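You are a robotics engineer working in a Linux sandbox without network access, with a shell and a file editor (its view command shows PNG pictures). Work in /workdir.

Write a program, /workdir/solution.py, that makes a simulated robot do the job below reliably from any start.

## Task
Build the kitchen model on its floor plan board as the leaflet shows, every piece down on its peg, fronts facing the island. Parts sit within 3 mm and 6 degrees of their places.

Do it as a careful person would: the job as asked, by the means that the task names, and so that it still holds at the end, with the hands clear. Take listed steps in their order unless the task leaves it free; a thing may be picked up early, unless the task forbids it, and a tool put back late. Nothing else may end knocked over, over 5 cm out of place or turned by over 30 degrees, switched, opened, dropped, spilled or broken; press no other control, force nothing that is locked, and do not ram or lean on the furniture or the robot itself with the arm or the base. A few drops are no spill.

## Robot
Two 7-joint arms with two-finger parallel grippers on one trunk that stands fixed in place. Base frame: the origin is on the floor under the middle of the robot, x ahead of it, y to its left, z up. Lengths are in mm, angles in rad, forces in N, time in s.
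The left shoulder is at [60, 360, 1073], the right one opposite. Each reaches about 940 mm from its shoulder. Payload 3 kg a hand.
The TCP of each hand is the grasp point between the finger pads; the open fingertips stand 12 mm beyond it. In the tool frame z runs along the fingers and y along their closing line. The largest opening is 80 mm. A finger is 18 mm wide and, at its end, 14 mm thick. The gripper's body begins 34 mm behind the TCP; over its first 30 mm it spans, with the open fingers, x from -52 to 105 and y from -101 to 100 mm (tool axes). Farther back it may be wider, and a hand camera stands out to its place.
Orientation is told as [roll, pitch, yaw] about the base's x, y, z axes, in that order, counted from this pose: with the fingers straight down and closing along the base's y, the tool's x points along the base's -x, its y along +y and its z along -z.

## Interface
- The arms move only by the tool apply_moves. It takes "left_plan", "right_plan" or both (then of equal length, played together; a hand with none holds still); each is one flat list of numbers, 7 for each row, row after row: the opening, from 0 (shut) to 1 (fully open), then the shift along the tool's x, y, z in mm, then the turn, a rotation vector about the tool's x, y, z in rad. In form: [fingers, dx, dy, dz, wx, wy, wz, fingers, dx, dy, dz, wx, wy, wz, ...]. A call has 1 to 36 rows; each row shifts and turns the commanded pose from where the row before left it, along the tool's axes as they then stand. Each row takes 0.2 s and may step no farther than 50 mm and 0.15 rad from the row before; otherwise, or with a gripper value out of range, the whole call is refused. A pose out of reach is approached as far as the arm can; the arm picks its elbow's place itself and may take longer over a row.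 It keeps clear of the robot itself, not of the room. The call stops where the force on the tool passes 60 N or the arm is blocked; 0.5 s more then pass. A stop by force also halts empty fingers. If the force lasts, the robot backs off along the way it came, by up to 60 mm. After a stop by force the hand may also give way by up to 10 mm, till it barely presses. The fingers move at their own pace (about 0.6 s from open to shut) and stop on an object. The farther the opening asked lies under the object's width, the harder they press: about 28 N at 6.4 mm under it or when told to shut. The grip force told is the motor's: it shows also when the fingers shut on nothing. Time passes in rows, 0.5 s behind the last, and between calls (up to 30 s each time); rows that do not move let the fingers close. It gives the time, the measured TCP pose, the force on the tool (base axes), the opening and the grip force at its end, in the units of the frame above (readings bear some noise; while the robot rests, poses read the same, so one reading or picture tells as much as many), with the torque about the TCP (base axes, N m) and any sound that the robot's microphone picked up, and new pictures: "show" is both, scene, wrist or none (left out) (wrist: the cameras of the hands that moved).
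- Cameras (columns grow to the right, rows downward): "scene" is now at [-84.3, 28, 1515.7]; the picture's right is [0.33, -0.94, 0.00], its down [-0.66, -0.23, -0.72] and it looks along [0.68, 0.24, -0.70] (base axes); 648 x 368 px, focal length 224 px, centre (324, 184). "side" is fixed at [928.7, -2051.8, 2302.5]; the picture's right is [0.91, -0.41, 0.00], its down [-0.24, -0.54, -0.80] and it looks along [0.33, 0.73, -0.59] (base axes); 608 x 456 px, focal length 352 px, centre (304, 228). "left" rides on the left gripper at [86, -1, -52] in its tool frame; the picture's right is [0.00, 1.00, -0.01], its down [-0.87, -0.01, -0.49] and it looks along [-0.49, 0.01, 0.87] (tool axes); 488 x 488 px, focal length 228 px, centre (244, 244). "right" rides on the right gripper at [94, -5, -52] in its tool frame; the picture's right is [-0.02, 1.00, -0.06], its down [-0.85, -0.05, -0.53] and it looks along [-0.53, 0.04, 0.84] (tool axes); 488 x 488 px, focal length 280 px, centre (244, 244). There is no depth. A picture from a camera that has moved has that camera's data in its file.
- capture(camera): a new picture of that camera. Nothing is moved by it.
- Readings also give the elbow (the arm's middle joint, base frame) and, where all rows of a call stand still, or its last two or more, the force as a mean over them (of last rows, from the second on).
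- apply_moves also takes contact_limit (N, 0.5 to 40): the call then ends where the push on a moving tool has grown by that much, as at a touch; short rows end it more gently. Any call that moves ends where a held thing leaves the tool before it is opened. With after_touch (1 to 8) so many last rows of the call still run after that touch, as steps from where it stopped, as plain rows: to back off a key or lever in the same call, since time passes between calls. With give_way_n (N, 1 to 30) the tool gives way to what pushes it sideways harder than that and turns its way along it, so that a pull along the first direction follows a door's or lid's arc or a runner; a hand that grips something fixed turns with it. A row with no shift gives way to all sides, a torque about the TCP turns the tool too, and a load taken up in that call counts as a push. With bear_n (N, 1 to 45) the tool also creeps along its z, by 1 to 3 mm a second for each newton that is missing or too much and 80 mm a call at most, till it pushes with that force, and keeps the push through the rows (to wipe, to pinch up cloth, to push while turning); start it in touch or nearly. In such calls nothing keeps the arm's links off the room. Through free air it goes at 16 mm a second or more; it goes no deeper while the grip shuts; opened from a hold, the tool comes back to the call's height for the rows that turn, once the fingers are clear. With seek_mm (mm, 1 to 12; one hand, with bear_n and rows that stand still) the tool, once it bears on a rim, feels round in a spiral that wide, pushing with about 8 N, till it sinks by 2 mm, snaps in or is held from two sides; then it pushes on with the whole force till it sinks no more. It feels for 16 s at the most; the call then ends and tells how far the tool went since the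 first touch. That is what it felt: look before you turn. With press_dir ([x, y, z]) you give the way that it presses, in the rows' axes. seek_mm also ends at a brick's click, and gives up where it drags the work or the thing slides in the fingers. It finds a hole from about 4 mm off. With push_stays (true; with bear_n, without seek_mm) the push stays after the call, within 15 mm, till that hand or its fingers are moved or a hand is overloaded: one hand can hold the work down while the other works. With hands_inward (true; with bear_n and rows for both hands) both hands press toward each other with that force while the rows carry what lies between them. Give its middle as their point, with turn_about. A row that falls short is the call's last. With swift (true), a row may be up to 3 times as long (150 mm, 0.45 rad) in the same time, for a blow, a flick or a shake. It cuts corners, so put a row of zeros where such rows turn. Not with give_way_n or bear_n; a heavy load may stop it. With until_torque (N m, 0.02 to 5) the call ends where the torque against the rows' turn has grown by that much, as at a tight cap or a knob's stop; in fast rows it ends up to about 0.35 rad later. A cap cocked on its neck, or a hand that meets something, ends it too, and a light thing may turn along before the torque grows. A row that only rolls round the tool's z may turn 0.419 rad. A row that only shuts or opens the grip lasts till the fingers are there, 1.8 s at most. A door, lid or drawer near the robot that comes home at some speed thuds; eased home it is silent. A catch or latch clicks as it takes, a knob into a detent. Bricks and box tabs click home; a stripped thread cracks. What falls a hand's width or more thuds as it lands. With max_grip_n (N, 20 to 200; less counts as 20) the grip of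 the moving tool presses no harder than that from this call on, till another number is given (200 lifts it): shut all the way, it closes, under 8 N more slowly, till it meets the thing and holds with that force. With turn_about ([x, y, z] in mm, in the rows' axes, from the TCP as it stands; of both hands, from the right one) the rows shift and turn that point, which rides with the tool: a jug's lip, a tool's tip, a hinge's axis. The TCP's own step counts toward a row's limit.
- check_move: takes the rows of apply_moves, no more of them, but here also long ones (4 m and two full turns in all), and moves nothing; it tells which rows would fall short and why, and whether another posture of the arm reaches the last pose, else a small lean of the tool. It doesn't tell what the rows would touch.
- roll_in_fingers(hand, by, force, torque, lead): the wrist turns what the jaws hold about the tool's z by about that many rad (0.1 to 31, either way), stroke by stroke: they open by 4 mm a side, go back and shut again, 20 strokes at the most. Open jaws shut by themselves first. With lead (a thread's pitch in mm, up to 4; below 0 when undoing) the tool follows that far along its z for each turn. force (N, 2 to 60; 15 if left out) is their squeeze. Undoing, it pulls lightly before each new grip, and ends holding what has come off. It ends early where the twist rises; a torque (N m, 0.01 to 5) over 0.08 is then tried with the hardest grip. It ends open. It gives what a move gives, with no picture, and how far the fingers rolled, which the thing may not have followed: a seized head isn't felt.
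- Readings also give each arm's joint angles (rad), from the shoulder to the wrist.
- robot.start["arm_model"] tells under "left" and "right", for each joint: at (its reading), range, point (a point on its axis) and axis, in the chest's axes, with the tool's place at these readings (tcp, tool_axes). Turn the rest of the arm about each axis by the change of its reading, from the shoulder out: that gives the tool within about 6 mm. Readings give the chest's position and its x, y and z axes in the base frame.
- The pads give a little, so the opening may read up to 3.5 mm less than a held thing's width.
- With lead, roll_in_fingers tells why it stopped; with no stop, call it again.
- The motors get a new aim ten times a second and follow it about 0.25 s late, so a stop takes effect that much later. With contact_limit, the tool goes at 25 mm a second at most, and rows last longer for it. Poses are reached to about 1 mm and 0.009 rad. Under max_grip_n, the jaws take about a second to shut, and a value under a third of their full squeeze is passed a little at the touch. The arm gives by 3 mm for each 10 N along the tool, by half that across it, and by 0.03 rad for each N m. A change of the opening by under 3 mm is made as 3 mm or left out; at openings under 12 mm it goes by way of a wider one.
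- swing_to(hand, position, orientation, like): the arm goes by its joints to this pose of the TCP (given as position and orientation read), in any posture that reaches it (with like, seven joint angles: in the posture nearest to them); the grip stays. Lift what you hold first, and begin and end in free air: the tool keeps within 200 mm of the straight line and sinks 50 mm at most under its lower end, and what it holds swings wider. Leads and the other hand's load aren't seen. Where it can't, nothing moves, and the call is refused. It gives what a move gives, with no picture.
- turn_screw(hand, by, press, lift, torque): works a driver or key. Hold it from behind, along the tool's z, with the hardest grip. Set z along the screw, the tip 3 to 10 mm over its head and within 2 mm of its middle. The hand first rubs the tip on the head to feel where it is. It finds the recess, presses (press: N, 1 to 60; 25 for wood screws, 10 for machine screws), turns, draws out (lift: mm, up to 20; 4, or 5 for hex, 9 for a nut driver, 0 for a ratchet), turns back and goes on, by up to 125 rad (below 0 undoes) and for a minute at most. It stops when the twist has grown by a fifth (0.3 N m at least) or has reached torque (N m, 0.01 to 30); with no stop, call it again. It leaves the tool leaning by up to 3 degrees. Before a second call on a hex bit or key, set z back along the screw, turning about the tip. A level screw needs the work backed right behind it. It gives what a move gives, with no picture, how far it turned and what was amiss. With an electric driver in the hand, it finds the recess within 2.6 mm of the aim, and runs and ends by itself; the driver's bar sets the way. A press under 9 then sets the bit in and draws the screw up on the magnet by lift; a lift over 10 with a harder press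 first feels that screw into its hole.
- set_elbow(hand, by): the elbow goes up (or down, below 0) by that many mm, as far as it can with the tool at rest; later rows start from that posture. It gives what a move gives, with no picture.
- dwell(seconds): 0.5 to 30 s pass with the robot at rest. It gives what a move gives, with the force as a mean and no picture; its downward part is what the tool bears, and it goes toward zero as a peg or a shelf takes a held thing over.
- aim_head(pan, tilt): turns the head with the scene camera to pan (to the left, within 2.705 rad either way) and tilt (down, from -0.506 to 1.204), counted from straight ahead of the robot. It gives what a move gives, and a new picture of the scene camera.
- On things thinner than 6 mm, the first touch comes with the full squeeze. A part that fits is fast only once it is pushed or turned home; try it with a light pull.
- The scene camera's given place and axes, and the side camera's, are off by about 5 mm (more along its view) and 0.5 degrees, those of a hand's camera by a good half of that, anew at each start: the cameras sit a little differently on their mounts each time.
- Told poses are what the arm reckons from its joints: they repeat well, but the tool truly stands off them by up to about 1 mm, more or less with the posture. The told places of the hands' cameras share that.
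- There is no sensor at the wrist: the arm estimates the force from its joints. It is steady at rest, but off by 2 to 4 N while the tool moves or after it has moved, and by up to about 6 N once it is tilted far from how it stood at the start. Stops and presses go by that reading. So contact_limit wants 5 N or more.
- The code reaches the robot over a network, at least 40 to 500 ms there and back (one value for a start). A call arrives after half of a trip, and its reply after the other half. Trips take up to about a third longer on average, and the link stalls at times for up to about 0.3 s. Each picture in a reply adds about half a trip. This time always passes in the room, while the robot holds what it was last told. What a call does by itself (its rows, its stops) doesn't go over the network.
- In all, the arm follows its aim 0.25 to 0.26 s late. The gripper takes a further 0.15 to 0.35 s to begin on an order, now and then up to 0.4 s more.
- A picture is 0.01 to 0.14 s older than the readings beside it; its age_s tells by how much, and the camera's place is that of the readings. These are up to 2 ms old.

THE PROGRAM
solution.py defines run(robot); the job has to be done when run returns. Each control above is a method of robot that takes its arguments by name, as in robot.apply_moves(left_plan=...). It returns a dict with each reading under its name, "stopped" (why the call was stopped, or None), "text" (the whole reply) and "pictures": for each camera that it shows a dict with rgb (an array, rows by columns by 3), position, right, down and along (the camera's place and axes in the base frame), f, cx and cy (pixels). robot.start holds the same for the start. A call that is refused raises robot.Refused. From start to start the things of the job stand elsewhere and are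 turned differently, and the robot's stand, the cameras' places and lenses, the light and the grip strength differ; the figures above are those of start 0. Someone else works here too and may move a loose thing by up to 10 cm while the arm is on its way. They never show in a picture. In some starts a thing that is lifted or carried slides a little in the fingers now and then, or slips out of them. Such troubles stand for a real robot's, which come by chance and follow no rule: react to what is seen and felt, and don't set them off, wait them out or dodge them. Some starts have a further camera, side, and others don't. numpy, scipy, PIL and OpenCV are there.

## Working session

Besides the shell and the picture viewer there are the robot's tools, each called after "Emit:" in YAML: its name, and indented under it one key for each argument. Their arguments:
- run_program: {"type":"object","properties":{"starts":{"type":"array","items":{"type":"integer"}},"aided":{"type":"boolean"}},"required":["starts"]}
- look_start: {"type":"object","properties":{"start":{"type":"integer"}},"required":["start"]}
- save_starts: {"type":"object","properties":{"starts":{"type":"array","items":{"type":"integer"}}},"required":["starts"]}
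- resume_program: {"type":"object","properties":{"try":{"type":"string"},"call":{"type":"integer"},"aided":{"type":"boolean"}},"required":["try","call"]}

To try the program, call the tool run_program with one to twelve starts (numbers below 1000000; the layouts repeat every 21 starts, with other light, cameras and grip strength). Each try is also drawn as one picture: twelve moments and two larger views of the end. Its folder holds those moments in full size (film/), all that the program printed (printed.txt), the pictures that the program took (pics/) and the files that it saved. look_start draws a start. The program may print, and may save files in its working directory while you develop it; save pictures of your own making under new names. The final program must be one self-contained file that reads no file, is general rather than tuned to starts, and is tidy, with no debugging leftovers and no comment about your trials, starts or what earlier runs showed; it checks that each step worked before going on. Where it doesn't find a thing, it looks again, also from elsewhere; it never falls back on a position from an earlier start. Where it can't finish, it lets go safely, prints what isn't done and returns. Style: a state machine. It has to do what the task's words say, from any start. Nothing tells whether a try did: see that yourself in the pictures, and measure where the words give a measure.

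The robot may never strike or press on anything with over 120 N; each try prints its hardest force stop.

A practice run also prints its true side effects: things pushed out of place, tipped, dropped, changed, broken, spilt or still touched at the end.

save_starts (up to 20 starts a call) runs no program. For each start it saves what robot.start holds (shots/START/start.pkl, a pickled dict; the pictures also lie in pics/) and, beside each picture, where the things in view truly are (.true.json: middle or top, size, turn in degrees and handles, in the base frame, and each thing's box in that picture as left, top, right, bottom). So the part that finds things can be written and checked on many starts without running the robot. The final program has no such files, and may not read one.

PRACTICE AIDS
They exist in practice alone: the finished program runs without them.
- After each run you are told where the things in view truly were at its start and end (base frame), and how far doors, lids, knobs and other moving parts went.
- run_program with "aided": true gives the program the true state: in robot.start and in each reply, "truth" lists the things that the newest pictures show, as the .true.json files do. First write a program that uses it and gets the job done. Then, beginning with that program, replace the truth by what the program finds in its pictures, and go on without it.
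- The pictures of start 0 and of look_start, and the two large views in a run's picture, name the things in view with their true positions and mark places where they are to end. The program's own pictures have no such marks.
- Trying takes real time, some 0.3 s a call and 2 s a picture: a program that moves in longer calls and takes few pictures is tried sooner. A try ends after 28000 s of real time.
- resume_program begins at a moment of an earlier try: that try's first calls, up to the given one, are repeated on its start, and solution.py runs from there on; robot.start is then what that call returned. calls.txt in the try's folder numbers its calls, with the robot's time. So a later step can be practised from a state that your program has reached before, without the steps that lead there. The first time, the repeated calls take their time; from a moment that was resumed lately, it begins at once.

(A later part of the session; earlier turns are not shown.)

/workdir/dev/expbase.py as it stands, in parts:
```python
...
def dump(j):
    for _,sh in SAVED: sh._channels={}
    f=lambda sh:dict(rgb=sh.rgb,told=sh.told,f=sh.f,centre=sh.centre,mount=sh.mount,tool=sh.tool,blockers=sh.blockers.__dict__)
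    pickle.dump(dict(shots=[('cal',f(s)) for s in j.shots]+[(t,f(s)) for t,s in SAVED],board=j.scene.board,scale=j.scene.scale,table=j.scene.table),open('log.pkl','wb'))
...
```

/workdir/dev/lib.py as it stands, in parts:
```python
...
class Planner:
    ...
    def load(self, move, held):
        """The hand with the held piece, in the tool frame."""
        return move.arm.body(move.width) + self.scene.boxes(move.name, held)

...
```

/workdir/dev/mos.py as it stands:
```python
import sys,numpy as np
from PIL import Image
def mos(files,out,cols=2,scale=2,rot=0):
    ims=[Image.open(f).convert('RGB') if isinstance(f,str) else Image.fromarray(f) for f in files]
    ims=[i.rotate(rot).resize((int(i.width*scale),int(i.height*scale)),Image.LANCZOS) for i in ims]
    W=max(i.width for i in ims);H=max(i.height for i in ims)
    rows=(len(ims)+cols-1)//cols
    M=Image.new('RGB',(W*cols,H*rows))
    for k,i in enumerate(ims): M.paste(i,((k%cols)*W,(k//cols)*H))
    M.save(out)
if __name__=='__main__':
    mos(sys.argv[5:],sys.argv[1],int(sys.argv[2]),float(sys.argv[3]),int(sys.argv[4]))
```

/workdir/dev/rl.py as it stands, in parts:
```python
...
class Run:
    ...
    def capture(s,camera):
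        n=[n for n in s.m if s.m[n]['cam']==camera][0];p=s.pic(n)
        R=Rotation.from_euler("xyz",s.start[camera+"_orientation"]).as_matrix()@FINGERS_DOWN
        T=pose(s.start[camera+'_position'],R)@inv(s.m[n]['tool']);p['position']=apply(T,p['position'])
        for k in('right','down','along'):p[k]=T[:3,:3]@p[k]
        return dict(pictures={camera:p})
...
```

```bash
cd /workdir; cat dev/src/40_arm.py
```

```text
# ---------------------------------------------------------------- arms

WRIST_OFFSET, HAND_LENGTH = 88.0, 207.0
SPAN = (222.0, 714.0)           # shoulder to wrist, folded and stretched
TWIST = 2.72                    # usable turn of the last joint to either side of its middle
EASY_RANGE = np.array([2.2, 4, 2.0, 4, 4, 4, 4])    # keeps the shoulder from turning over
WHY = collections.Counter()  #DEV
FULL_GAP = 80.0
RISES = (0, 15, 30, 50, 70, 95, 120, 145, 220, 320)
LINK_RADII, LINK_MARGIN = np.array([66, 74, 74, 70, 64, 58, 58, 58]), 14.0


class Trouble(Exception):
    """A step didn't go as planned."""


class NoWay(Trouble):
    """The arm can't get to a pose."""


@dataclasses.dataclass
class Journey:
    """Where a hand is to go, and what it has to keep clear of."""

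    goal: np.ndarray
    body: Boxes                 # the hand and its load, in the tool frame
    obstacles: Boxes
    beyond: tuple = ()          # poses that have to be open to the arm from the goal
    cushion: Boxes = Boxes()    # what the hand alone keeps clear of


class Arm:
    """One arm: its readings, its commanded pose, its reach and the room that it takes."""

    def __init__(self, robot, hand):
        self.robot, self.hand = robot, hand
        self.side = 1.0 if hand == "left" else -1.0
        self.model = {key: np.array(value) for key, value in robot.start["arm_model"][hand].items()}
        self.limits = np.clip(self.model["range"] + [0.02, -0.02], -EASY_RANGE[:, None], EASY_RANGE[:, None])
        self.chest = pose(robot.start["chest position"])
        self.shoulder = apply(self.chest, self.model["point"][0])
        self.read(robot.start)
        self.aim, self.opening = self.tool, min(self.gap, FULL_GAP)
        self.home = pose((300, self.side * 340, 1400), FINGERS_DOWN)
        self.other_arm = Boxes.spanning((0, 365, -215 * self.side, -480 * self.side, 1380, 1730),
                                        (-200, 135, -250 * self.side, -470 * self.side, 700, 1600))
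        self.mount = np.zeros(6)
        self.first_shot = self.shoot()
        self.lens = inv(self.tool) @ self.first_shot.told

    def read(self, reply):
        R = Rotation.from_euler("xyz", reply[self.hand + "_orientation"]).as_matrix() @ FINGERS_DOWN
        self.tool = pose(reply[self.hand + "_position"], R)
        self.gap = reply[self.hand + "_finger_gap"]
        self.force = np.array(reply[self.hand + "_wrist_force"])  #DEV
        self.joints = np.array(reply[self.hand + "_joint angles"])
        self.reply = reply  #DEV
        self.stopped = reply["stopped"]
        self.text = reply["text"]  #DEV
        if self.stopped and "as much as was asked" not in self.stopped: log("HARDSTOP", self.stopped, self.tool[:3, 3], self.force)  #DEV
        if "leant" in self.text: log("LEANT", [l for l in self.text.split("\n") if "leant" in l], self.joints, self.tool[:3, 3])  #DEV

    def shoot(self):
        picture = self.robot.capture(camera=self.hand)["pictures"][self.hand]
        return Shot(picture, self.mount, self.tool, hand_screen(self.gap).at(self.tool))

    def preview(self, tool):
        """A shot with a stale picture, to tell what the camera would see from that tool pose."""
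        shot = copy.copy(self.first_shot)
        shot.told, shot.blockers = tool @ self.lens, hand_screen(FULL_GAP).at(tool)
        return shot

    def follow(self, waypoints, pace=45.0, turn=0.14, opening=None, rest=1, **options):
        """Moves through the waypoints at that pace per row; tells whether the move ran without a stop."""
        if opening is not None:
            self.opening = float(np.clip(opening, 0, FULL_GAP))
        steps, at = [], self.aim
        for target in waypoints:
            distance, angle = apart(at, target)
            count = int(np.ceil(max(distance / pace, angle / turn) - 1e-4))
            steps += [between(at, target, (i + 1) / count) for i in range(count)]
            at = target
        steps += [at] * max(rest, not steps)
        for first in range(0, len(steps), 36):
            rows, passed = [], [self.aim] + steps[first:first + 36]
            for step in steps[first:first + 36]:
                change = inv(self.aim) @ step
                rows += [self.opening / FULL_GAP, *change[:3, 3], *rotvec(change[:3, :3])]
                self.aim = step
            self.read(self.robot.apply_moves(**{self.hand + "_plan": [float(v) for v in rows]}, **options))
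            distance, angle = apart(self.aim, self.tool)
            if self.stopped or distance > 16 or angle > 0.1:
                self.aim = nearest_on(passed, self.tool) if "row's line" in str(self.stopped) else self.tool
                return False
        return True

    def move(self, waypoints, pace=45.0, **options):
        if not self.follow(waypoints, pace, **options):
            raise Trouble(f"the {self.hand} arm was stopped ({self.stopped or 'it fell short'})")

    def wipe(self, waypoints, force):
        """Builds up a downward press, then moves through the waypoints in the same call."""
        length = sum(apart(a, b)[0] for a, b in zip(waypoints, waypoints[1:]))
        waypoints = [between(self.aim, waypoints[0], share) for share in (0.6, 0.8)] + list(waypoints)
        self.follow(waypoints, max(length / (34 - len(waypoints)), 4), bear_n=force, press_dir=(-self.aim[2, :3]).tolist())
        self.aim = shifted(self.aim, (self.tool - self.aim)[2, 3] * UP)

    def correction(self, target):
        """The aim that would bring the tool from where it reads to the target."""
        return target @ inv(self.tool) @ self.aim

    def home_in(self, target, point, tolerance):
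        """Corrects the aim until a point that rides with the tool stands above its place at the target."""
        for share in (1.0, 0.7, 0.5):
            if np.linalg.norm((apply(target, point) - apply(self.tool, point))[:2]) < tolerance:
                break
            self.move([between(self.aim, self.correction(target), share)], 6.0, rest=0)

    def wrist(self, tools):
        """Where the hand hangs from the wrist, and the way from there to the wrist's middle."""
        along = tools[..., :3, 2]
        root = tools[..., :3, 3] - HAND_LENGTH * along
        back = self.shoulder - root
        return root, unit(back - along * np.sum(back * along, -1, keepdims=True))

    def span(self, tools):
        root, way = self.wrist(tools)
        return np.linalg.norm(root + WRIST_OFFSET * way - self.shoulder, axis=-1)

    def lean_and_heading(self, tools):
        """Splits orientations into a lean off the plumb line and a heading within the last joint's range."""
        along, across = tools[..., :3, 2], tools[..., :3, 0]
        level = -across[..., :2] - along[..., :2] * (across[..., 2:] / np.maximum(1 - along[..., 2:], 1e-6))
        middle = self.easy_heading(tools)
        heading = middle + wrap(np.arctan2(level[..., 1], level[..., 0]) - middle)
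        return unit(np.cross(-UP, along)) * np.arccos(np.clip(-along[..., 2:], -1, 1)), heading

    def easy_heading(self, tools):
        out = tools[..., :3, 3] - HAND_LENGTH * tools[..., :3, 2] - self.shoulder
        return np.arctan2(out[..., 1], out[..., 0]) - self.side * np.pi / 4

    def twist(self, tools):
        return np.abs(self.lean_and_heading(tools)[1] - self.easy_heading(tools))

    def reaches(self, tools, spare=0.0):
        span = self.span(tools)
        return (span > SPAN[0] + spare) & (span < SPAN[1] - spare) & (self.twist(tools) < TWIST)

    def within_reach(self, tool):
        """The pose, shifted level towards or away from the shoulder as far as the arm needs."""
        for _ in range(4):
            span = self.span(tool)
            excess = span - np.clip(span, SPAN[0] - 5, SPAN[1] - 1)
            if abs(excess) < 0.2:
                break
            tool = shifted(tool, -excess * unit((self.wrist(tool)[0] - self.shoulder) * [1, 1, 0]))
        return tool

    def chain(self, joints):
        """The tool pose at these joint angles, the Jacobian (m, rad), and each joint's axis and point."""
        R, shift, axes, points = np.eye(3), self.chest[:3, 3], np.zeros((7, 3)), np.zeros((7, 3))
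        for i, turn in enumerate(joints - self.model["at"]):
            axes[i], points[i] = R @ self.model["axis"][i], R @ self.model["point"][i] + shift
            step = rot(axes[i] * turn)
            R, shift = step @ R, step @ (shift - points[i]) + points[i]
        tool = pose(R @ self.model["tcp"] + shift, R @ self.model["tool_axes"].T)
        return tool, np.vstack([np.cross(axes, tool[:3, 3] - points).T / 1000, axes.T]), axes, points

    def solve(self, joints, target, nudge=0.0):
        """The nearest joint angles that put the tool at a pose close by, or None if a joint would leave its easy range."""
        low, high = np.minimum(self.limits[:, 0], joints - 0.01), np.maximum(self.limits[:, 1], joints + 0.01)
        joints = joints + nudge
        for _ in range(8):
            tool, slopes, _, _ = self.chain(joints)
            turn = cv2.Rodrigues(target[:3, :3] @ tool[:3, :3].T)[0].ravel()
            error = np.concatenate([(target[:3, 3] - tool[:3, 3]) / 1000, turn])
            if np.abs(error).max() < 4e-4:
                WHY.update(np.flatnonzero((joints < low) | (joints > high)) + 1)  #DEV
                return joints if np.all((low < joints) & (joints < high)) else None
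            joints = joints + slopes.T @ np.linalg.solve(slopes @ slopes.T + 1e-5 * np.eye(6), error)
        return None

    def link_room(self, joints, obstacles):
        """How far the arm's links, taken as balls, stay from the obstacles."""
        _, _, axes, points = self.chain(joints)
        elbow, wrist = points[3], points[4]
        forearm = axes[4] * np.sign(axes[4] @ (elbow - wrist))
        balls = np.array([points[2], elbow + 45 * axes[3], elbow - 45 * axes[3], wrist + 320 * forearm,
                          wrist + 220 * forearm, wrist + 110 * forearm - self.side * 60 * axes[5],
                          wrist - self.side * 72 * axes[5], wrist])
        return (obstacles.distances(balls) - LINK_RADII).min()

    def swivel(self, joints):
        """How far the elbow stands beside the upright plane through shoulder and wrist."""
        points = self.chain(joints)[3]
        return (points[3] - points[0]) @ unit(np.cross(UP, points[4] - points[0]))

    def postures(self, joints, obstacles):
        """This posture, then those that the elbow can swing to while the tool rests, the most upright first."""
        if abs(self.swivel(joints)) < 110:
            yield joints
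        tool, found = self.chain(joints)[0], [joints]
        need = min(LINK_MARGIN, self.link_room(joints, obstacles) - 3)
        for sense in (-1, 1):
            q, way = joints, sense * np.linalg.svd(self.chain(joints)[1])[2][-1]
            for _ in range(10):
                idle = np.linalg.svd(self.chain(q)[1])[2][-1]
                way = idle * np.sign(idle @ way)
                q = self.solve(q, tool, 0.25 * way)
                if q is None or self.link_room(q, obstacles) < need or abs(q[2]) > max(1.5, abs(joints[2])):
                    break
                found.append(q)
        yield from sorted(found, key=lambda q: abs(self.swivel(q)) + 40 * abs(q[2]) + 30 * abs(q[4])
                          - 1.5 * min(self.link_room(q, obstacles), 70))

    def track(self, joints, way, obstacles):
        """The postures in which the arm would follow the way, as far as it reaches and stays clear."""
        need, passed = min(LINK_MARGIN, self.link_room(joints, obstacles) - 1), []
        for tool in way:
            joints = self.solve(joints, tool)
            if joints is None or self.link_room(joints, obstacles) < need:
                break
            passed.append(joints)
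        return passed

    def sure_steps(self, postures, obstacles):
        """How many of the postures ahead stay clear even if the elbow wanders farther than is reckoned."""
        elbow = self.chain(self.joints)[3][3]
        for i, joints in enumerate(postures):
            drift = min(50, 0.4 * np.linalg.norm(self.chain(joints)[3][3] - elbow))
            if 5 < i < len(postures) - 2 and self.link_room(joints, obstacles) < drift:
                return i
        return len(postures)

    def legs(self, joints, way, obstacles, beyond=()):
        """Splits a way into legs (posture to start in, poses, last posture) that keep the links clear, or None.

        The poses beyond its end have to be open to the arm without a further change of posture.
        """
        legs = []
        while len(legs) < 5:
            best = (joints, [])
            for posture in self.postures(joints, obstacles):
                passed = self.track(posture, [*way, *beyond], obstacles)
                if len(passed) == len(way) + len(beyond):
                    return legs + [(posture, way, passed[-1])]
                best = max(best, (posture, passed), key=lambda option: len(option[1]))
            count = min(len(best[1]) - 1, len(way))
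            if count < 1:
                break
            joints = best[1][count - 1]
            legs.append((best[0], way[:count], joints))
            way = way[count:]
        return None

    def take_posture(self, joints):
        """Swings the elbow in small steps, so that the tool stays where it is."""
        start = self.joints
        count = int(np.ceil(np.abs(joints - start).max() / 0.4 - 0.15))
        orientation = Rotation.from_matrix(self.aim[:3, :3] @ FINGERS_DOWN).as_euler("xyz")
        for i in range(count):
            like = start + (joints - start) * (i + 1) / count
            self.read(self.robot.swing_to(hand=self.hand, position=self.aim[:3, 3].tolist(),
                                          orientation=orientation.tolist(), like=like.tolist()))
            log("swing", self.hand, like, self.joints, apart(self.aim, self.tool), self.text.split("\n")[0])  #DEV

    def rehearse(self, joints, start, journey):
        """The posture in which a journey would end, or None if there is no clear way."""
        obstacles, beyond = journey.obstacles + self.other_arm, journey.beyond
        way = self.route(start, journey.goal, journey.body, obstacles + journey.cushion)
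        legs = way and self.legs(joints, way, obstacles, beyond)
        if not legs: log("  rehearsal fails", "legs" if way else "route", len(beyond))  #DEV
        return legs[-1][-1] if legs else None

    def travel(self, journey, pace=45.0, **options):
        """Makes a journey by a clear way. The other arm has to be at home."""
        obstacles, beyond = journey.obstacles + self.other_arm, journey.beyond
        ends = self.aim, journey.goal, journey.body, obstacles + journey.cushion
        way = self.route(*ends) or self.route(*ends, margin=5.0)
        for _ in range(16 if way else 0):
            legs = self.legs(self.joints, way, obstacles, beyond)
            if not legs:
                break
            self.take_posture(legs[0][0])
            passed = self.track(self.joints, [*way, *beyond], obstacles)
            through = len(passed) == len(way) + len(beyond)
            leg = way[:self.sure_steps(passed[:min(len(way), len(passed) - (not through))], obstacles)]
            if leg and not self.confirms(leg):
                break
            if leg:
                self.move(leg, pace, **options)
            way = way[len(leg):]
            if through and not way:
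                return self.true_up()
        log("no way", way is None, self.aim[:3, 3], journey.goal[:3, 3], self.joints)  #DEV
        raise NoWay(f"the {self.hand} arm has no clear way")

    def true_up(self):
        """Rows add up on the robot's own aim, which strays at stops; in free air the tool shows by how much."""
        goal, (distance, angle) = self.aim, apart(self.aim, self.tool)
        if distance > 2.2 or angle > 0.015:
            log("true up", distance, angle)  #DEV
            self.aim = self.tool
            self.move([goal], 6.0, rest=0)

    def confirms(self, waypoints):
        """Asks the robot whether it can follow the waypoints from where it stands."""
        keep = np.unique(np.linspace(0, len(waypoints) - 1, min(36, len(waypoints))).round().astype(int))
        rows, at = [], self.aim
        for i in keep:
            change = inv(at) @ waypoints[i]
            rows += [self.opening / FULL_GAP, *change[:3, 3], *rotvec(change[:3, :3])]
            at = waypoints[i]
        try:
            return "fall short" not in self.robot.check_move(**{self.hand + "_plan": [float(v) for v in rows]})["text"]
        except self.robot.Refused:
            return False

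    def body(self, gap):
        """The hand with its camera and bracket, in the tool frame."""
        camera = Boxes.spanning((-14, 14, -14, 14, -27, 1)).at(self.lens)
        bracket = Boxes.spanning((30, self.lens[0, 3], -12, 12, -100, self.lens[2, 3] - 16))
        return hand_boxes(gap) + camera + bracket

    def wrist_boxes(self, tools):
        root, way = self.wrist(tools)
        frames = tools.copy()
        frames[:, :3] = np.stack([way, np.cross(tools[:, :3, 2], way), tools[:, :3, 2], root], -1)
        return Boxes.spanning((30, 150, 56 * self.side, -120 * self.side, -70, 55)).at_each(frames)

    def sweep(self, start, goal, step=30.0):
        """Poses from start to goal that turn the hand the way round that its last joint allows."""
        (lean0, heading0), (lean1, heading1) = self.lean_and_heading(start), self.lean_and_heading(goal)
        travel = goal[:3, 3] - start[:3, 3]
        turn = np.hypot(heading1 - heading0, np.linalg.norm(lean1 - lean0))
        count = max(1, int(np.ceil(max(np.linalg.norm(travel) / step, turn / 0.125))))
        return [pose(start[:3, 3] + k * travel,
                     rot(lean0 + k * (lean1 - lean0)) @ rot_z(heading0 + k * (heading1 - heading0)) @ FINGERS_DOWN)
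                for k in np.arange(1, count + 1) / count]

    def clearances(self, tools, body, obstacles, far=24.0):
        """How far the hand, with what it holds, and the wrist stay from the obstacles at each pose."""
        hand = body.at_each(tools).gaps(obstacles, far).reshape(len(tools), len(body) * len(obstacles))
        return np.hstack([hand, self.wrist_boxes(tools).gaps(obstacles, far)]).min(1, initial=far)

    def detours(self, start, goal):
        """The corners of ways from start to goal: rising gently; up, level and down; then bent away from the sides."""
        low, high = sorted((start[2, 3], goal[2, 3]))
        for rise in RISES[:6]:
            if rise + 15 < goal[2, 3] - start[2, 3] < 170:
                yield [start, self.within_reach(shifted(start, rise * UP)), goal]
        lower = [low + rise for rise in (145, 70, 15) if low + rise < high - 40]
        asides = [(-80, -40 * self.side, 0), (30, -100 * self.side, 0), (-160, -80 * self.side, 0)]
        for height, aside in itertools.chain(
                itertools.product(lower + [high + rise for rise in RISES], [None]),
                itertools.product(lower + [high + rise for rise in (30, 80, 140, 220)], asides)):
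            if height < max(high, self.home[2, 3]) + 1:
                corners = [shifted(end, (height - end[2, 3]) * UP) for end in (start, goal)]
                corners[1:1] = [shifted(corner, aside) for corner in corners if aside]
                yield [start] + [self.within_reach(corner) for corner in corners] + [goal]

    def route(self, start, goal, body, obstacles, margin=14.0):
        """The simplest way from start to goal that keeps the body clear, or None."""
        ends = np.array([start, goal])
        rooms = self.clearances(ends, body, obstacles)
        for corners in self.detours(start, goal):
            way = [self.within_reach(tool) for a, b in zip(corners, corners[1:])
                   if max(apart(a, b)) > 0.01 for tool in self.sweep(a, b, 42.0)][:-1] + [goal]
            tools = np.array(way + [between(a, b, 0.5) for a, b in zip([start] + way, way)])
            away = np.linalg.norm(tools[:, None, :3, 3] - ends[:, :3, 3], axis=2)
            aside = (np.linalg.norm(tools[:, None, :2, 3] - ends[:, :2, 3], axis=2)
                     + 70 * np.linalg.norm(tools[:, None, :3, :3] - ends[:, :3, :3], axis=(2, 3)))
            need = np.minimum(rooms - 1.5, 0.7 * rooms) + 0.2 * np.maximum(aside - 4, 0)
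            need = np.minimum(margin, np.maximum(need, np.where(away > 150, 2, -np.inf)).min(1))
            if np.all(self.clearances(tools, body, obstacles, margin) >= need):
                return way
        return None

    def viewpoints(self, chance, points, ways, near, obstacles, count=12000):
        """Clear poses, drawn by chance, from which the camera faces one of the points from about its way."""
        pick = chance.integers(len(points), size=count)
        outward = unit(ways[pick] + chance.normal(0, 0.25, (count, 3)))
        eyes = points[pick] + outward * near * chance.uniform(0.7, 1.8, (count, 1))
        leans, headings = chance.normal(0, 0.35, (count, 3)) * [1, 1, 0], chance.uniform(-np.pi, np.pi, (count, 1)) * UP
        tools = np.tile(np.eye(4), (count, 1, 1))
        tools[:, :3, :3] = (Rotation.from_rotvec(leans) * Rotation.from_rotvec(headings)).as_matrix() @ FINGERS_DOWN
        tools[:, :3, 3] = eyes - tools[:, :3, :3] @ self.lens[:3, 3]
        facing = np.sum(tools[:, :3, :3] @ self.lens[:3, 2] * outward, 1) < -0.87
        ahead = (tools[:, 0, 3] > 280) & (tools[:, 1, 3] * self.side > -300)
        tools = tools[facing & ahead & (np.linalg.norm(leans, axis=1) < 0.7) & self.reaches(tools, 10)][:600]
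        return tools[self.clearances(tools, self.body(FULL_GAP), obstacles + self.other_arm) > 18][:250]
```

```bash
cd /workdir; python3 - <<'E'
L=[l.split() for l in open('runs/026_start118/calls.txt')]
t=0;out=[]
for n,tt,_,k in L:
    tt=float(tt)
    c={'apply_moves':'a%.1f'%(tt-t),'capture':'P','check_move':'c' if tt-t<2 else 'C%.0f'%(tt-t),'swing_to':'S'}.get(k,k)
    out.append((f'[{n}]' if int(n)%10==0 else '')+c); t=tt
print(' '.join(out))
E
grep -n "def withdraw" -A22 solution.py
```

```text
P P a2.8 a2.2 a1.4 P a2.4 P a2.5 [10]P a2.3 P C2 a3.6 c a4.2 P c a2.7 [20]P c a3.7 P c a4.1 P c a3.2 P [30]c a2.6 P c a8.1 a3.4 c a5.0 P c [40]a2.7 P c a2.1 P c a3.9 P c a2.5 [50]P c a8.0 a2.4 P C4 a2.4 P c a2.2 [60]P c a2.2 P c a2.8 P c a2.8 P [70]c a2.6 P c a3.3 P c a1.7 P c [80]a2.6 P c a2.0 P c a3.4 P c a2.1 [90]P c a2.2 P c a2.4 P c a2.5 P [100]c a4.2 P c a3.9 P c a3.2 P S [110]c a3.8 S S c a3.5 c a5.3 P c [120]a1.8 P c a2.8 P c a2.6 P c a8.0 [130]a1.2 P C28 a6.2 c a4.7 P c a5.8 P [140]c a1.7 P c a3.4 P c a2.0 P c [150]a2.6 P c a2.9 P c a2.6 P c a2.6 [160]P c a2.6 P c a2.4 P c a2.8 P [170]c a2.4 c a1.8 P c a4.8 P c a6.0 [180]c a4.8 P c a2.1 P c a2.2 P c [190]a2.4 P c a2.4 P c a2.7 P c a6.2 [200]P c a2.6 P c a2.7 P c a2.0 P [210]c a3.3 P c a2.0 P c a3.1 a1.0 P [220]C14 a2.4 P c a6.9 a1.0 S c a5.3 S [230]c a2.8 P c a3.0 P C11 a1.8 P c [240]a3.3 P c a3.2 P C13 a3.2 P c a1.7 [250]a2.7 P a2.4 a2.0 c a4.9 P a2.3 a2.0 a1.5 [260]a2.0 P a1.2 C2 a2.9 P c a4.1 a2.5 P [270]a2.4 a1.8 c a8.3 a2.2 P a2.0 a1.9 a1.5 a2.0 [280]P a1.7 c a4.6 c a4.4 c a7.0 a1.0 P [290]c a4.0 a2.9 P a1.3 a2.0 a2.2 c a3.0 P [300]c a2.3 P a1.4 a2.6 a1.5 a2.2 P a1.6 c [310]a6.0 a1.1 c a8.0 a2.0 a1.1 P c a4.1 a2.2 [320]P a2.4 a1.8 c a6.3 P c a3.5 P a1.5 [330]a2.3 a1.5 a1.8 P a1.4 c a4.8 P c a4.1 [340]a2.2 P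 a2.4 a1.9 c a5.0 P c a3.4 P [350]a1.5 a1.1 a1.0 a1.7 a2.2 a1.4 a1.8 P a1.5 c [360]a4.2 a1.0 P c a4.1 a2.3 P a2.4 a1.8 c [370]a5.5 P c a3.4 P a1.6 a2.4 a1.3 a1.8 P [380]a1.5 c a3.6 P c a4.1 a2.9 P a1.2 a2.2 [390]a2.3 c a7.8 P a2.5 a2.2 a1.4 a2.2 P a1.7 [400]c a1.8 P c a2.6 P c a4.0 P c [410]a4.3 P c a8.1 a1.1 P c a2.2 P c [420]a2.4 P C7 a5.0 P c a4.2 a2.2 P a1.2 [430]a2.2 a1.9 c a3.8 P c a3.5 P a1.6 a2.4 [440]a1.4 a1.8 P a1.4 c a2.8 P c a4.1 a2.8 [450]P a1.2 a2.3 a2.2 c a5.1 P c a4.1 P [460]a1.6 a2.4 a1.5 a2.2 P a1.5 c a7.1 a1.0 S [470]S c a5.6 P c a5.5 a1.8 P a2.4 a1.7 [480]c a3.0 P a1.9 a1.9 a1.5 a1.6 P a1.9 C6 [490]a5.5 S c a5.4 P c a4.1 a1.4 P a3.4 [500]a6.4 a1.8 a1.6 c a1.8 a1.0 P c a3.1 S [510]S S S c a1.8 P c a2.2 P c [520]a2.8 P c a2.4 P c a5.5 P c a2.2 [530]P c a4.8 P S S c a3.5 P c [540]a4.4 a2.7 P a1.2 a4.7 a4.7 a1.4 P a2.1 a2.2 [550]a1.3 a3.4 a1.6 a2.2 a2.1 a2.4 c a3.0 P a2.8 [560]a1.5 a1.5 a1.6 a1.9 P a1.2 c a2.1 P c [570]a2.3 a1.0 P c a2.3 P c a2.4 P c [580]a4.4 P c a2.6 P c a2.2 P C11 a4.3 [590]P c a2.1 a4.2 P a1.2 a2.2 a2.2 c a7.6 [600]P c a3.2 a1.0 P a1.8 a3.2 a1.4 a2.0 P [610]c a2.7 P c a1.7 a2.8 P a2.4 a2.0 c [620]a5.4 P c a6.3 P a1.6 a1.0 a2.3 a1.5 a2.1 [630]P c a2.6 P c a1.8 a2.6 P a1.2 a2.3 [640]a2.0 c a3.8 P c a6.4 P a1.5 a1.1 a2.1 [650]a1.5 a2.0 P c a5.5 a1.0 c a7.1 a1.0 P [660]c a1.7 a2.7 P a2.4 a2.1 c a4.5 P c [670]a6.3 P a1.6 a2.5 a1.5 a2.0 P c a5.8 a1.0 [680]c a4.6 a1.1 P c a1.7 a2.6 P a1.2 a2.3 [690]a2.0 c a4.3 P c a6.3 P a1.5 a2.6 a1.7 [700]a2.0 P c a5.1 c a5.3 a1.0 P c a4.2 [710]a1.9 P a2.4 a1.4 c a8.0 a2.6 P c a1.7 [720]P a1.5 a2.5 a1.5 a1.6 P a1.4 c a8.0 a3.4 [730]a1.0 S c a6.3 P c a5.3 a1.7 P a2.4 [740]a1.5 S c a7.2 P c a2.0 P a1.3 a1.0 [750]a2.6 a1.4 a1.7 P a1.4 c a3.3 P c a5.3 [760]a2.0 P a2.4 a1.7 c a6.3 P c a1.9 P [770]a1.3 a1.0 a1.1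 a2.3 a1.5 a1.8 P a1.5 c a6.7 [780]S S c a5.5 P c a5.5 a1.9 P a1.2 [790]a2.3 a1.6 c a4.6 P c a2.3 P a1.4 a2.6 [800]a1.4 a1.6 P a1.4 c a3.6 P c a4.4 a2.0 [810]P a2.4 a1.7 c a8.0 a1.0 P c a4.1 P [820]a1.3 a2.4 a1.5 a1.8 P a1.4 c a8.1 a3.4 a1.0 [830]c a5.5 a1.0 P c a4.4 a2.1 P a2.4 a1.6 [840]c a2.5 P c a3.9 P a1.5 a2.2 a1.8 a1.8 [850]P a1.4 c a1.6 P c a1.9 P c a2.0 [860]P c a2.6 P c a3.4 P c a8.1 a2.4 [870]a1.1 c a5.5 a1.0 P c a4.6 P S S [880]S c a5.6
2976:    def withdraw(self, arm):
2977-        """Lifts the hand above all that stands on the table."""
2978-        rise = self.scene.rise_to_clear(arm.body(arm.opening).at(arm.tool))
2979-        if rise > 0:
2980-            arm.move([arm.within_reach(shifted(arm.aim, rise * UP))], 30, rest=0)
2981-
2982-    def lose(self, name):
2983-        """Forgets a piece, so that it is looked for where it was last."""
2984-        self.leads.append(self.scene.middle(name))
2985-        self.scene.forget(name)
2986-
2987-    def recover(self):
2988-        move, scene = self.move, self.scene
2989-        if move and self.held is not None:
2990-            scene.poses[move.name] = move.arm.tool @ self.held
2991-            if self.holding():
2992-                self.planner.setbacks.append((move.arm.hand, self.goal(), 5.0))
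2993-                self.leads.append(move.arm.tool[:3, 3])
2994-                move.arm.follow([shifted(move.arm.aim, 15 * UP)], 8)
2995-                move.target = self.planner.refuge(move, self.held)
2996-                return State.CARRY
2997-            self.held = None
2998-            self.lose(move.name)
```

```bash
cd /workdir; cat > dev/probe.py <<'E'
import pickle
def run(robot):
    s = dict(robot.start)
    print("\n".join(l for l in str(s.get("text")).split("\n") if "right" not in l and "chest" not in l))
    print(s.get("stopped"))
    s["more"] = {c: robot.capture(camera=c)["pictures"] for c in ("scene", "side", "left")}
    pickle.dump(s, open("state.pkl", "wb"))
E
cp dev/probe.py solution.py
```

```text
(no output)
```

Emit:
resume_program:
  try: "026_start118"
  call: 508

```text
start 118: the program ran to its end; ended at 904 s after 3 calls; force stops 0; side effects: none; picture: runs/028_start118/film.png
truly, at the start (base frame, mm): floor plan board middle [549.0, 107.0, 759.0], turned 153.0 degrees; corner block middle [440.0, 517.0, 767.0], turned 112.0 degrees; narrow cabinet block middle [496.0, -252.0, 767.0], turned -16.0 degrees; drawer block middle [384.0, -231.0, 767.0], turned 26.0 degrees; dishwasher block middle [653.0, 430.0, 767.0], turned -126.0 degrees; sink block middle [355.0, 412.0, 767.0], turned -103.0 degrees; wide cabinet block middle [420.0, -164.0, 767.0], turned -127.0 degrees; microwave block middle [350.0, 138.0, 797.0], turned 5.0 degrees; fridge block middle [382.0, 253.0, 797.0], turned -159.0 degrees; oven block middle [370.0, 350.0, 797.0], turned -156.0 degrees; pantry block middle [436.0, 442.0, 797.0], turned -55.0 degrees; cupboard wall block middle [638.0, 339.0, 762.0], turned -172.0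 degrees; island block middle [600.0, -268.0, 766.0], turned 108.0 degrees; model island slab middle [559.0, -122.0, 753.0], turned -80.0 degrees; hob block middle [636.0, -126.0, 750.0], turned -82.0 degrees; model bowl piece middle [436.0, -211.0, 752.0], turned -158.0 degrees
truly, at the end (base frame, mm): floor plan board middle [549.0, 107.0, 759.0], turned 153.0 degrees; corner block middle [610.0, 4.0, 779.0], turned -27.0 degrees; narrow cabinet block middle [579.0, 19.0, 779.0], turned 153.0 degrees; drawer block middle [552.0, 34.0, 779.0], turned 153.0 degrees; dishwasher block middle [624.0, 30.0, 779.0], turned -117.0 degrees; sink block middle [639.0, 62.0, 779.0], turned -117.0 degrees; wide cabinet block middle [661.0, 104.0, 779.0], turned -117.0 degrees; microwave block middle [350.0, 138.0, 797.0], turned 5.0 degrees; fridge block middle [382.0, 253.0, 797.0], turned -159.0 degrees; oven block middle [370.0, 350.0, 797.0], turned -156.0 degrees; pantry block middle [472.0, 316.0, 797.0], turned -180.0 degrees; cupboard wall block middle [666.0, 454.0, 757.0], turned 97.0 degrees; island block middle [600.0, -268.0, 766.0], turned 108.0 degrees; model island slab middle [559.0, -122.0, 753.0], turned -80.0 degrees; hob block middle [492.0, -39.0, 750.0], turned -30.0 degrees; model bowl piece middle [436.0, -211.0, 752.0], turned -158.0 degrees
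t: 902.5
left_position: [625.4, 391.5, 947.7]
left_orientation: [0.176, 0.323, -1.776]
left_wrist_force: [0.2, -0.4, -0.9]
left_wrist_torque: [-0.22, 0.29, -0.06]
left_finger_gap: 79.6
left_grip_force: 0.0
left_joint angles: [-1.243, 0.483, 1.274, 2.232, -1.117, 0.817, -1.04]
left_elbow: [189.1, 494.0, 1342.0]
left joints allow a turn about the tool's z of: [2.618, -3.316]
the left forearm leant on something, up to 79 N
head pan, tilt: [0.185, 0.899]
stops so far: 1
stopped in row 5 (left hand): the arm was blocked; the commanded pose is now the measured one
stopped in row 5 (left hand): the arm was blocked; the commanded pose is now the measured one
```

```bash
cd /workdir; cd dev; python3 - <<'E'
import pickle
from mos import mos
s=pickle.load(open('../runs/028_start118/state.pkl','rb'))
m=s['more']
mos([m['scene']['scene']['rgb'],m['side']['side']['rgb']],'/tmp/b118.png',1,2)
E
```

```text
(no output)
```

Emit:
resume_program:
  try: "026_start118"
  call: 505

```text
start 118: the program ran to its end; ended at 900 s after 3 calls; force stops 0; side effects: none; picture: runs/029_start118/film.png
truly, at the start (base frame, mm): floor plan board middle [549.0, 107.0, 759.0], turned 153.0 degrees; corner block middle [440.0, 517.0, 767.0], turned 112.0 degrees; narrow cabinet block middle [496.0, -252.0, 767.0], turned -16.0 degrees; drawer block middle [384.0, -231.0, 767.0], turned 26.0 degrees; dishwasher block middle [653.0, 430.0, 767.0], turned -126.0 degrees; sink block middle [355.0, 412.0, 767.0], turned -103.0 degrees; wide cabinet block middle [420.0, -164.0, 767.0], turned -127.0 degrees; microwave block middle [350.0, 138.0, 797.0], turned 5.0 degrees; fridge block middle [382.0, 253.0, 797.0], turned -159.0 degrees; oven block middle [370.0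, 350.0, 797.0], turned -156.0 degrees; pantry block middle [436.0, 442.0, 797.0], turned -55.0 degrees; cupboard wall block middle [638.0, 339.0, 762.0], turned -172.0 degrees; island block middle [600.0, -268.0, 766.0], turned 108.0 degrees; model island slab middle [559.0, -122.0, 753.0], turned -80.0 degrees; hob block middle [636.0, -126.0, 750.0], turned -82.0 degrees; model bowl piece middle [436.0, -211.0, 752.0], turned -158.0 degrees
truly, at the end (base frame, mm): floor plan board middle [549.0, 107.0, 759.0], turned 153.0 degrees; corner block middle [610.0, 4.0, 779.0], turned -27.0 degrees; narrow cabinet block middle [579.0, 19.0, 779.0], turned 153.0 degrees; drawer block middle [552.0, 34.0, 779.0], turned 153.0 degrees; dishwasher block middle [624.0, 30.0, 779.0], turned -117.0 degrees; sink block middle [639.0, 62.0, 779.0], turned -117.0 degrees; wide cabinet block middle [661.0, 104.0, 779.0], turned -117.0 degrees; microwave block middle [350.0, 138.0, 797.0], turned 5.0 degrees; fridge block middle [382.0, 253.0, 797.0], turned -159.0 degrees; oven block middle [370.0, 350.0, 797.0], turned -156.0 degrees; pantry block middle [472.0, 316.0, 797.0], turned -180.0 degrees; cupboard wall block middle [666.0, 454.0, 757.0], turned 97.0 degrees; island block middle [600.0, -268.0, 766.0], turned 108.0 degrees; model island slab middle [559.0, -122.0, 753.0], turned -80.0 degrees; hob block middle [492.0, -39.0, 750.0], turned -30.0 degrees; model bowl piece middle [436.0, -211.0, 752.0], turned -158.0 degrees
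t: 898.5
left_position: [661.7, 373.9, 935.1]
left_orientation: [0.028, 0.396, -1.698]
left_wrist_force: [-0.1, -1.1, -2.4]
left_wrist_torque: [-0.19, 0.21, -0.12]
left_finger_gap: 79.6
left_grip_force: 0.0
left_joint angles: [-0.11, 0.323, 0.175, 2.033, -0.625, 0.833, -1.211]
left_elbow: [238.1, 365.0, 1347.0]
left joints allow a turn about the tool's z of: [2.443, -3.316]
head pan, tilt: [0.185, 0.899]
None
```

View /tmp/b118.png

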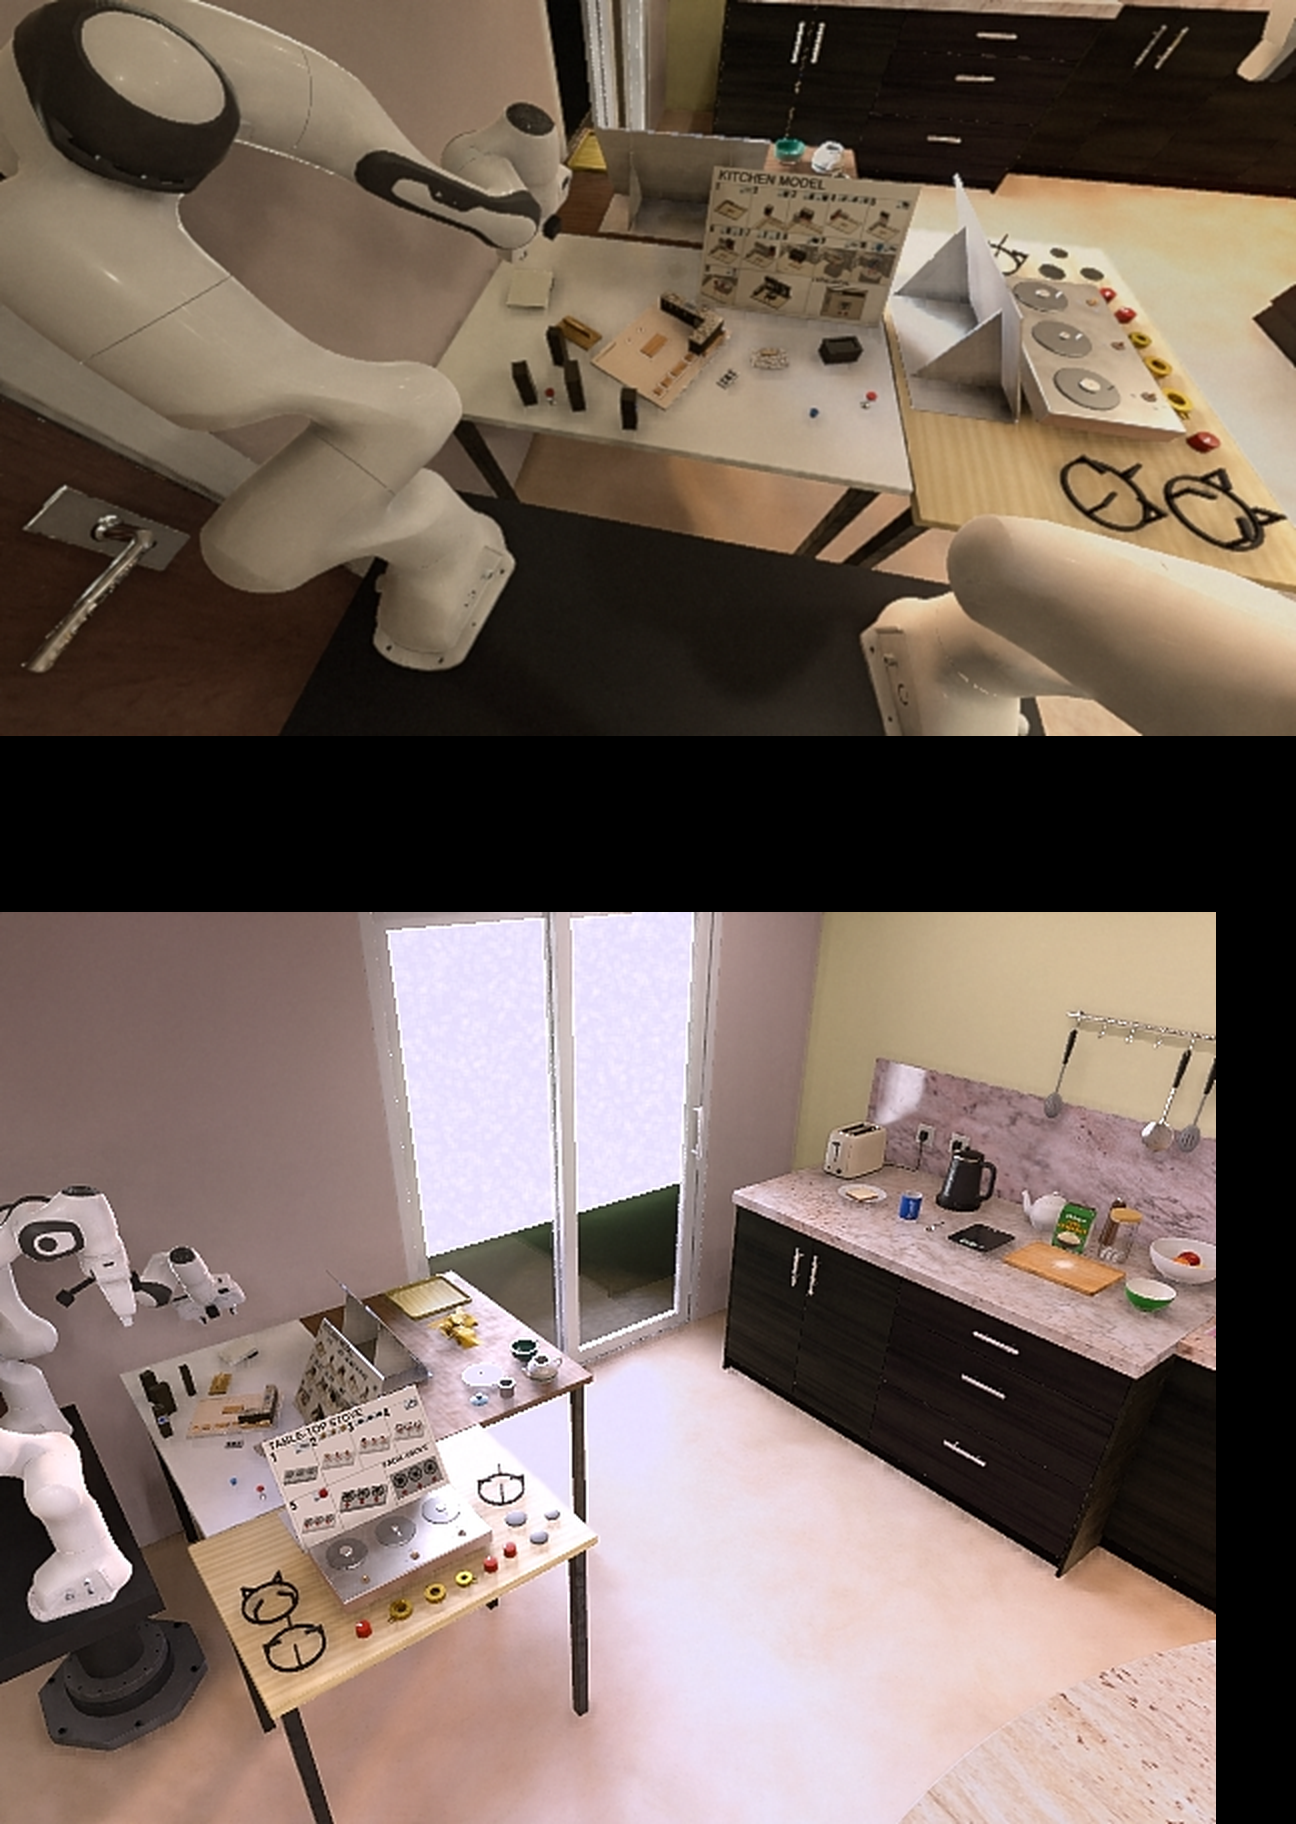

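```bash
cd /workdir; cp dev/final_026.py solution.py; grep -h -E "LEANT|HARDSTOP" runs/02[0-5]_*/log.txt | cut -c1-220 | head -30; grep -l LEANT runs/0*/log.txt; cat dev/src/01_dev.py; cat dev/build.sh
```

```text
HARDSTOP stopped in row 4 (left hand): the held thing left the tool; the commanded pose is now the measured one [721.9 436.8 850.7] [-1.4  0.7  1.1]
HARDSTOP stopped in row 14 (left hand): the held thing left the tool; the commanded pose is now the measured one [811.1 436.4 812.5] [-1.  -0.3  0. ]
HARDSTOP stopped in row 9 (left hand): the held thing left the tool; the commanded pose is now the measured one [606.7 309.3 993.6] [ 0.2  0.5 -1.6]
HARDSTOP stopped in row 32 (left hand): the held thing left the tool; the commanded pose is now the measured one [376.3 141.6 829.8] [-1.5  4.9 -2. ]
import sys, time, pickle  #DEV
np.set_printoptions(precision=2, suppress=True, linewidth=200)  #DEV
CAP = 3200; LOG = [sys.stdout]; SPY = [None]  #DEV
def log(*a):  #DEV
    print(*[np.round(x, 3) if isinstance(x, (float, np.floating)) or (isinstance(x, tuple) and x and isinstance(x[0], float)) else x for x in a], file=LOG[0], flush=True)  #DEV
def six(T):  #DEV
    return np.concatenate([T[:3, 3], np.degrees(rotvec(T[:3, :3]))])  #DEV
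TRUE_NAMES={"corner block":"corner","narrow cabinet block":"narrow cabinet","drawer block":"drawers","dishwasher block":"dishwasher","sink block":"sink","wide cabinet block":"wide cabinet","microwave block":"microwave","fridge block":"fridge","oven block":"oven","pantry block":"pantry","cupboard wall block":"wall","island block":"island","model island slab":"slab","hob block":"hob","model bowl piece":"bowl","model stool piece":"stool","peg rest":"rest","floor plan board":"board"}  #DEV
INJECT = False; DROP = dict(now=False, done=set())  #DEV
def inject(job):  #DEV
    if 'rng' not in DROP: DROP['rng'] = np.random.default_rng(int(abs(job.scene.board.sum()) * 1000)); DROP['late'] = DROP['rng'].random() < .5  #DEV
    n = job.move.name  #DEV
    if INJECT and n not in DROP['done'] and n in ORDER: DROP['done'].add(n); DROP['now'] = DROP['rng'].random() < (.9 * (n in ORDER[11:]) if DROP['late'] else .4)  #DEV
class Spy:  #DEV
    def __init__(s, r): s.r = r; s.T = {}; s.now = []; s.n = 0; s.file = open('shots.pkl', 'wb'); s.note(r.start); pickle.dump({k: v for k, v in r.start.items() if k != 'pictures'}, s.file)  #DEV
    def note(s, rep):  #DEV
        if rep.get('pictures'): s.now = rep.get('truth', [])  #DEV
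        for t in rep.get('truth', []) if rep.get('pictures') else []:  #DEV
            n = TRUE_NAMES.get(t['name'])  #DEV
            if n and n != 'stool':  #DEV
                o = s.T.get(n); s.T[n] = t  #DEV
                if o and (np.linalg.norm(np.subtract(o['centre'], t['centre'])) > 2.5 or abs(o['tilt'] - t['tilt']) > 3): log('  TRUE moved', n, o['centre'], '->', t['centre'], o['yaw'], '->', t['yaw'], 'tilt', t['tilt'])  #DEV
    def __getattr__(s, k):  #DEV
        v = getattr(s.r, k)  #DEV
        if k in ('start', 'Refused'): return v  #DEV
        def f(**kw):  #DEV
            if k == 'apply_moves' and DROP['now']:  #DEV
                DROP['now'] = False; key = [q for q in kw if q.endswith('plan')][0]; g = DROP['rng']; rows = list(kw[key][:7 * g.integers(4, 11)]); w = [*g.uniform(-.09, .09, 2), 0]  #DEV
                rows += [0, 0, 0, -12, 0, 0, 0] * 3 + [0, 0, 0, -4, *w] * 5 + [1, 0, 0, 0, 0, 0, 0] * 5 + [0, 0, 0, 0, *(-x for x in w)] * 5  #DEV
                s.n += 1; rep = v(**{key: [float(x) for x in rows]}); rep['stopped'] = 'INJECTED: the held thing left the tool'; return rep  #DEV
            s.n += 1; rep = v(**kw); s.note(rep); s.cam = kw.get('camera'); return rep  #DEV
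        return f  #DEV
def spy(robot):  #DEV
    LOG[0] = open('log.txt', 'w'); SPY[0] = Spy(robot); return SPY[0]  #DEV
def record(scene, shot):  #DEV
    s = SPY[0]  #DEV
    if s: log('  pic', s.n, s.cam); pickle.dump(dict(n=s.n, cam=s.cam, told=shot.told, f=shot.f, centre=shot.centre, mount=shot.mount.copy(), tool=shot.tool, blockers=shot.blockers.__dict__, truth=s.now, scene=scene and dict(table=scene.table, scale=scene.scale, leaflet=scene.leaflet, poses=dict(scene.poses), seated=list(scene.seated))), s.file); s.file.flush()  #DEV
def compare(scene, names):  #DEV
    s = SPY[0]  #DEV
    for n in names if s else ():  #DEV
        ts = [t for t in s.now if TRUE_NAMES.get(t['name']) == 'stool'] if n in STOOLS else [s.T[n]] if n in s.T else []  #DEV
        if ts and n in scene.poses:  #DEV
            c = scene.middle(n); t = min(ts, key=lambda t: np.linalg.norm(c - t['centre'])); m = turns_alike(n)  #DEV
            log('  ERR' if t in s.now else '  err(old)', n, (c - t['centre']).round(1), 'yaw', round(np.degrees(wrap((yaw_of(scene.poses[n]) - np.radians(t['yaw'])) * m) / m) * (m < 3), 1), 'tilt', round(np.degrees(np.arccos(min(1, scene.poses[n][2, 2]))), 1), t['tilt'])  #DEV
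def report():  #DEV
    import resource; log('cpu', time.process_time(), resource.getrusage(0).ru_maxrss // 1024)  #DEV
#!/bin/sh
cd /workdir/dev; cat src/*.py > lib.py
grep -v '#DEV$' lib.py > final.py
case "$1" in dev) cp lib.py ../solution.py;; final) cp final.py ../solution.py;; esac
python3 -c "import lib" && (python3 -m pyflakes final.py 2>/dev/null || true)
```

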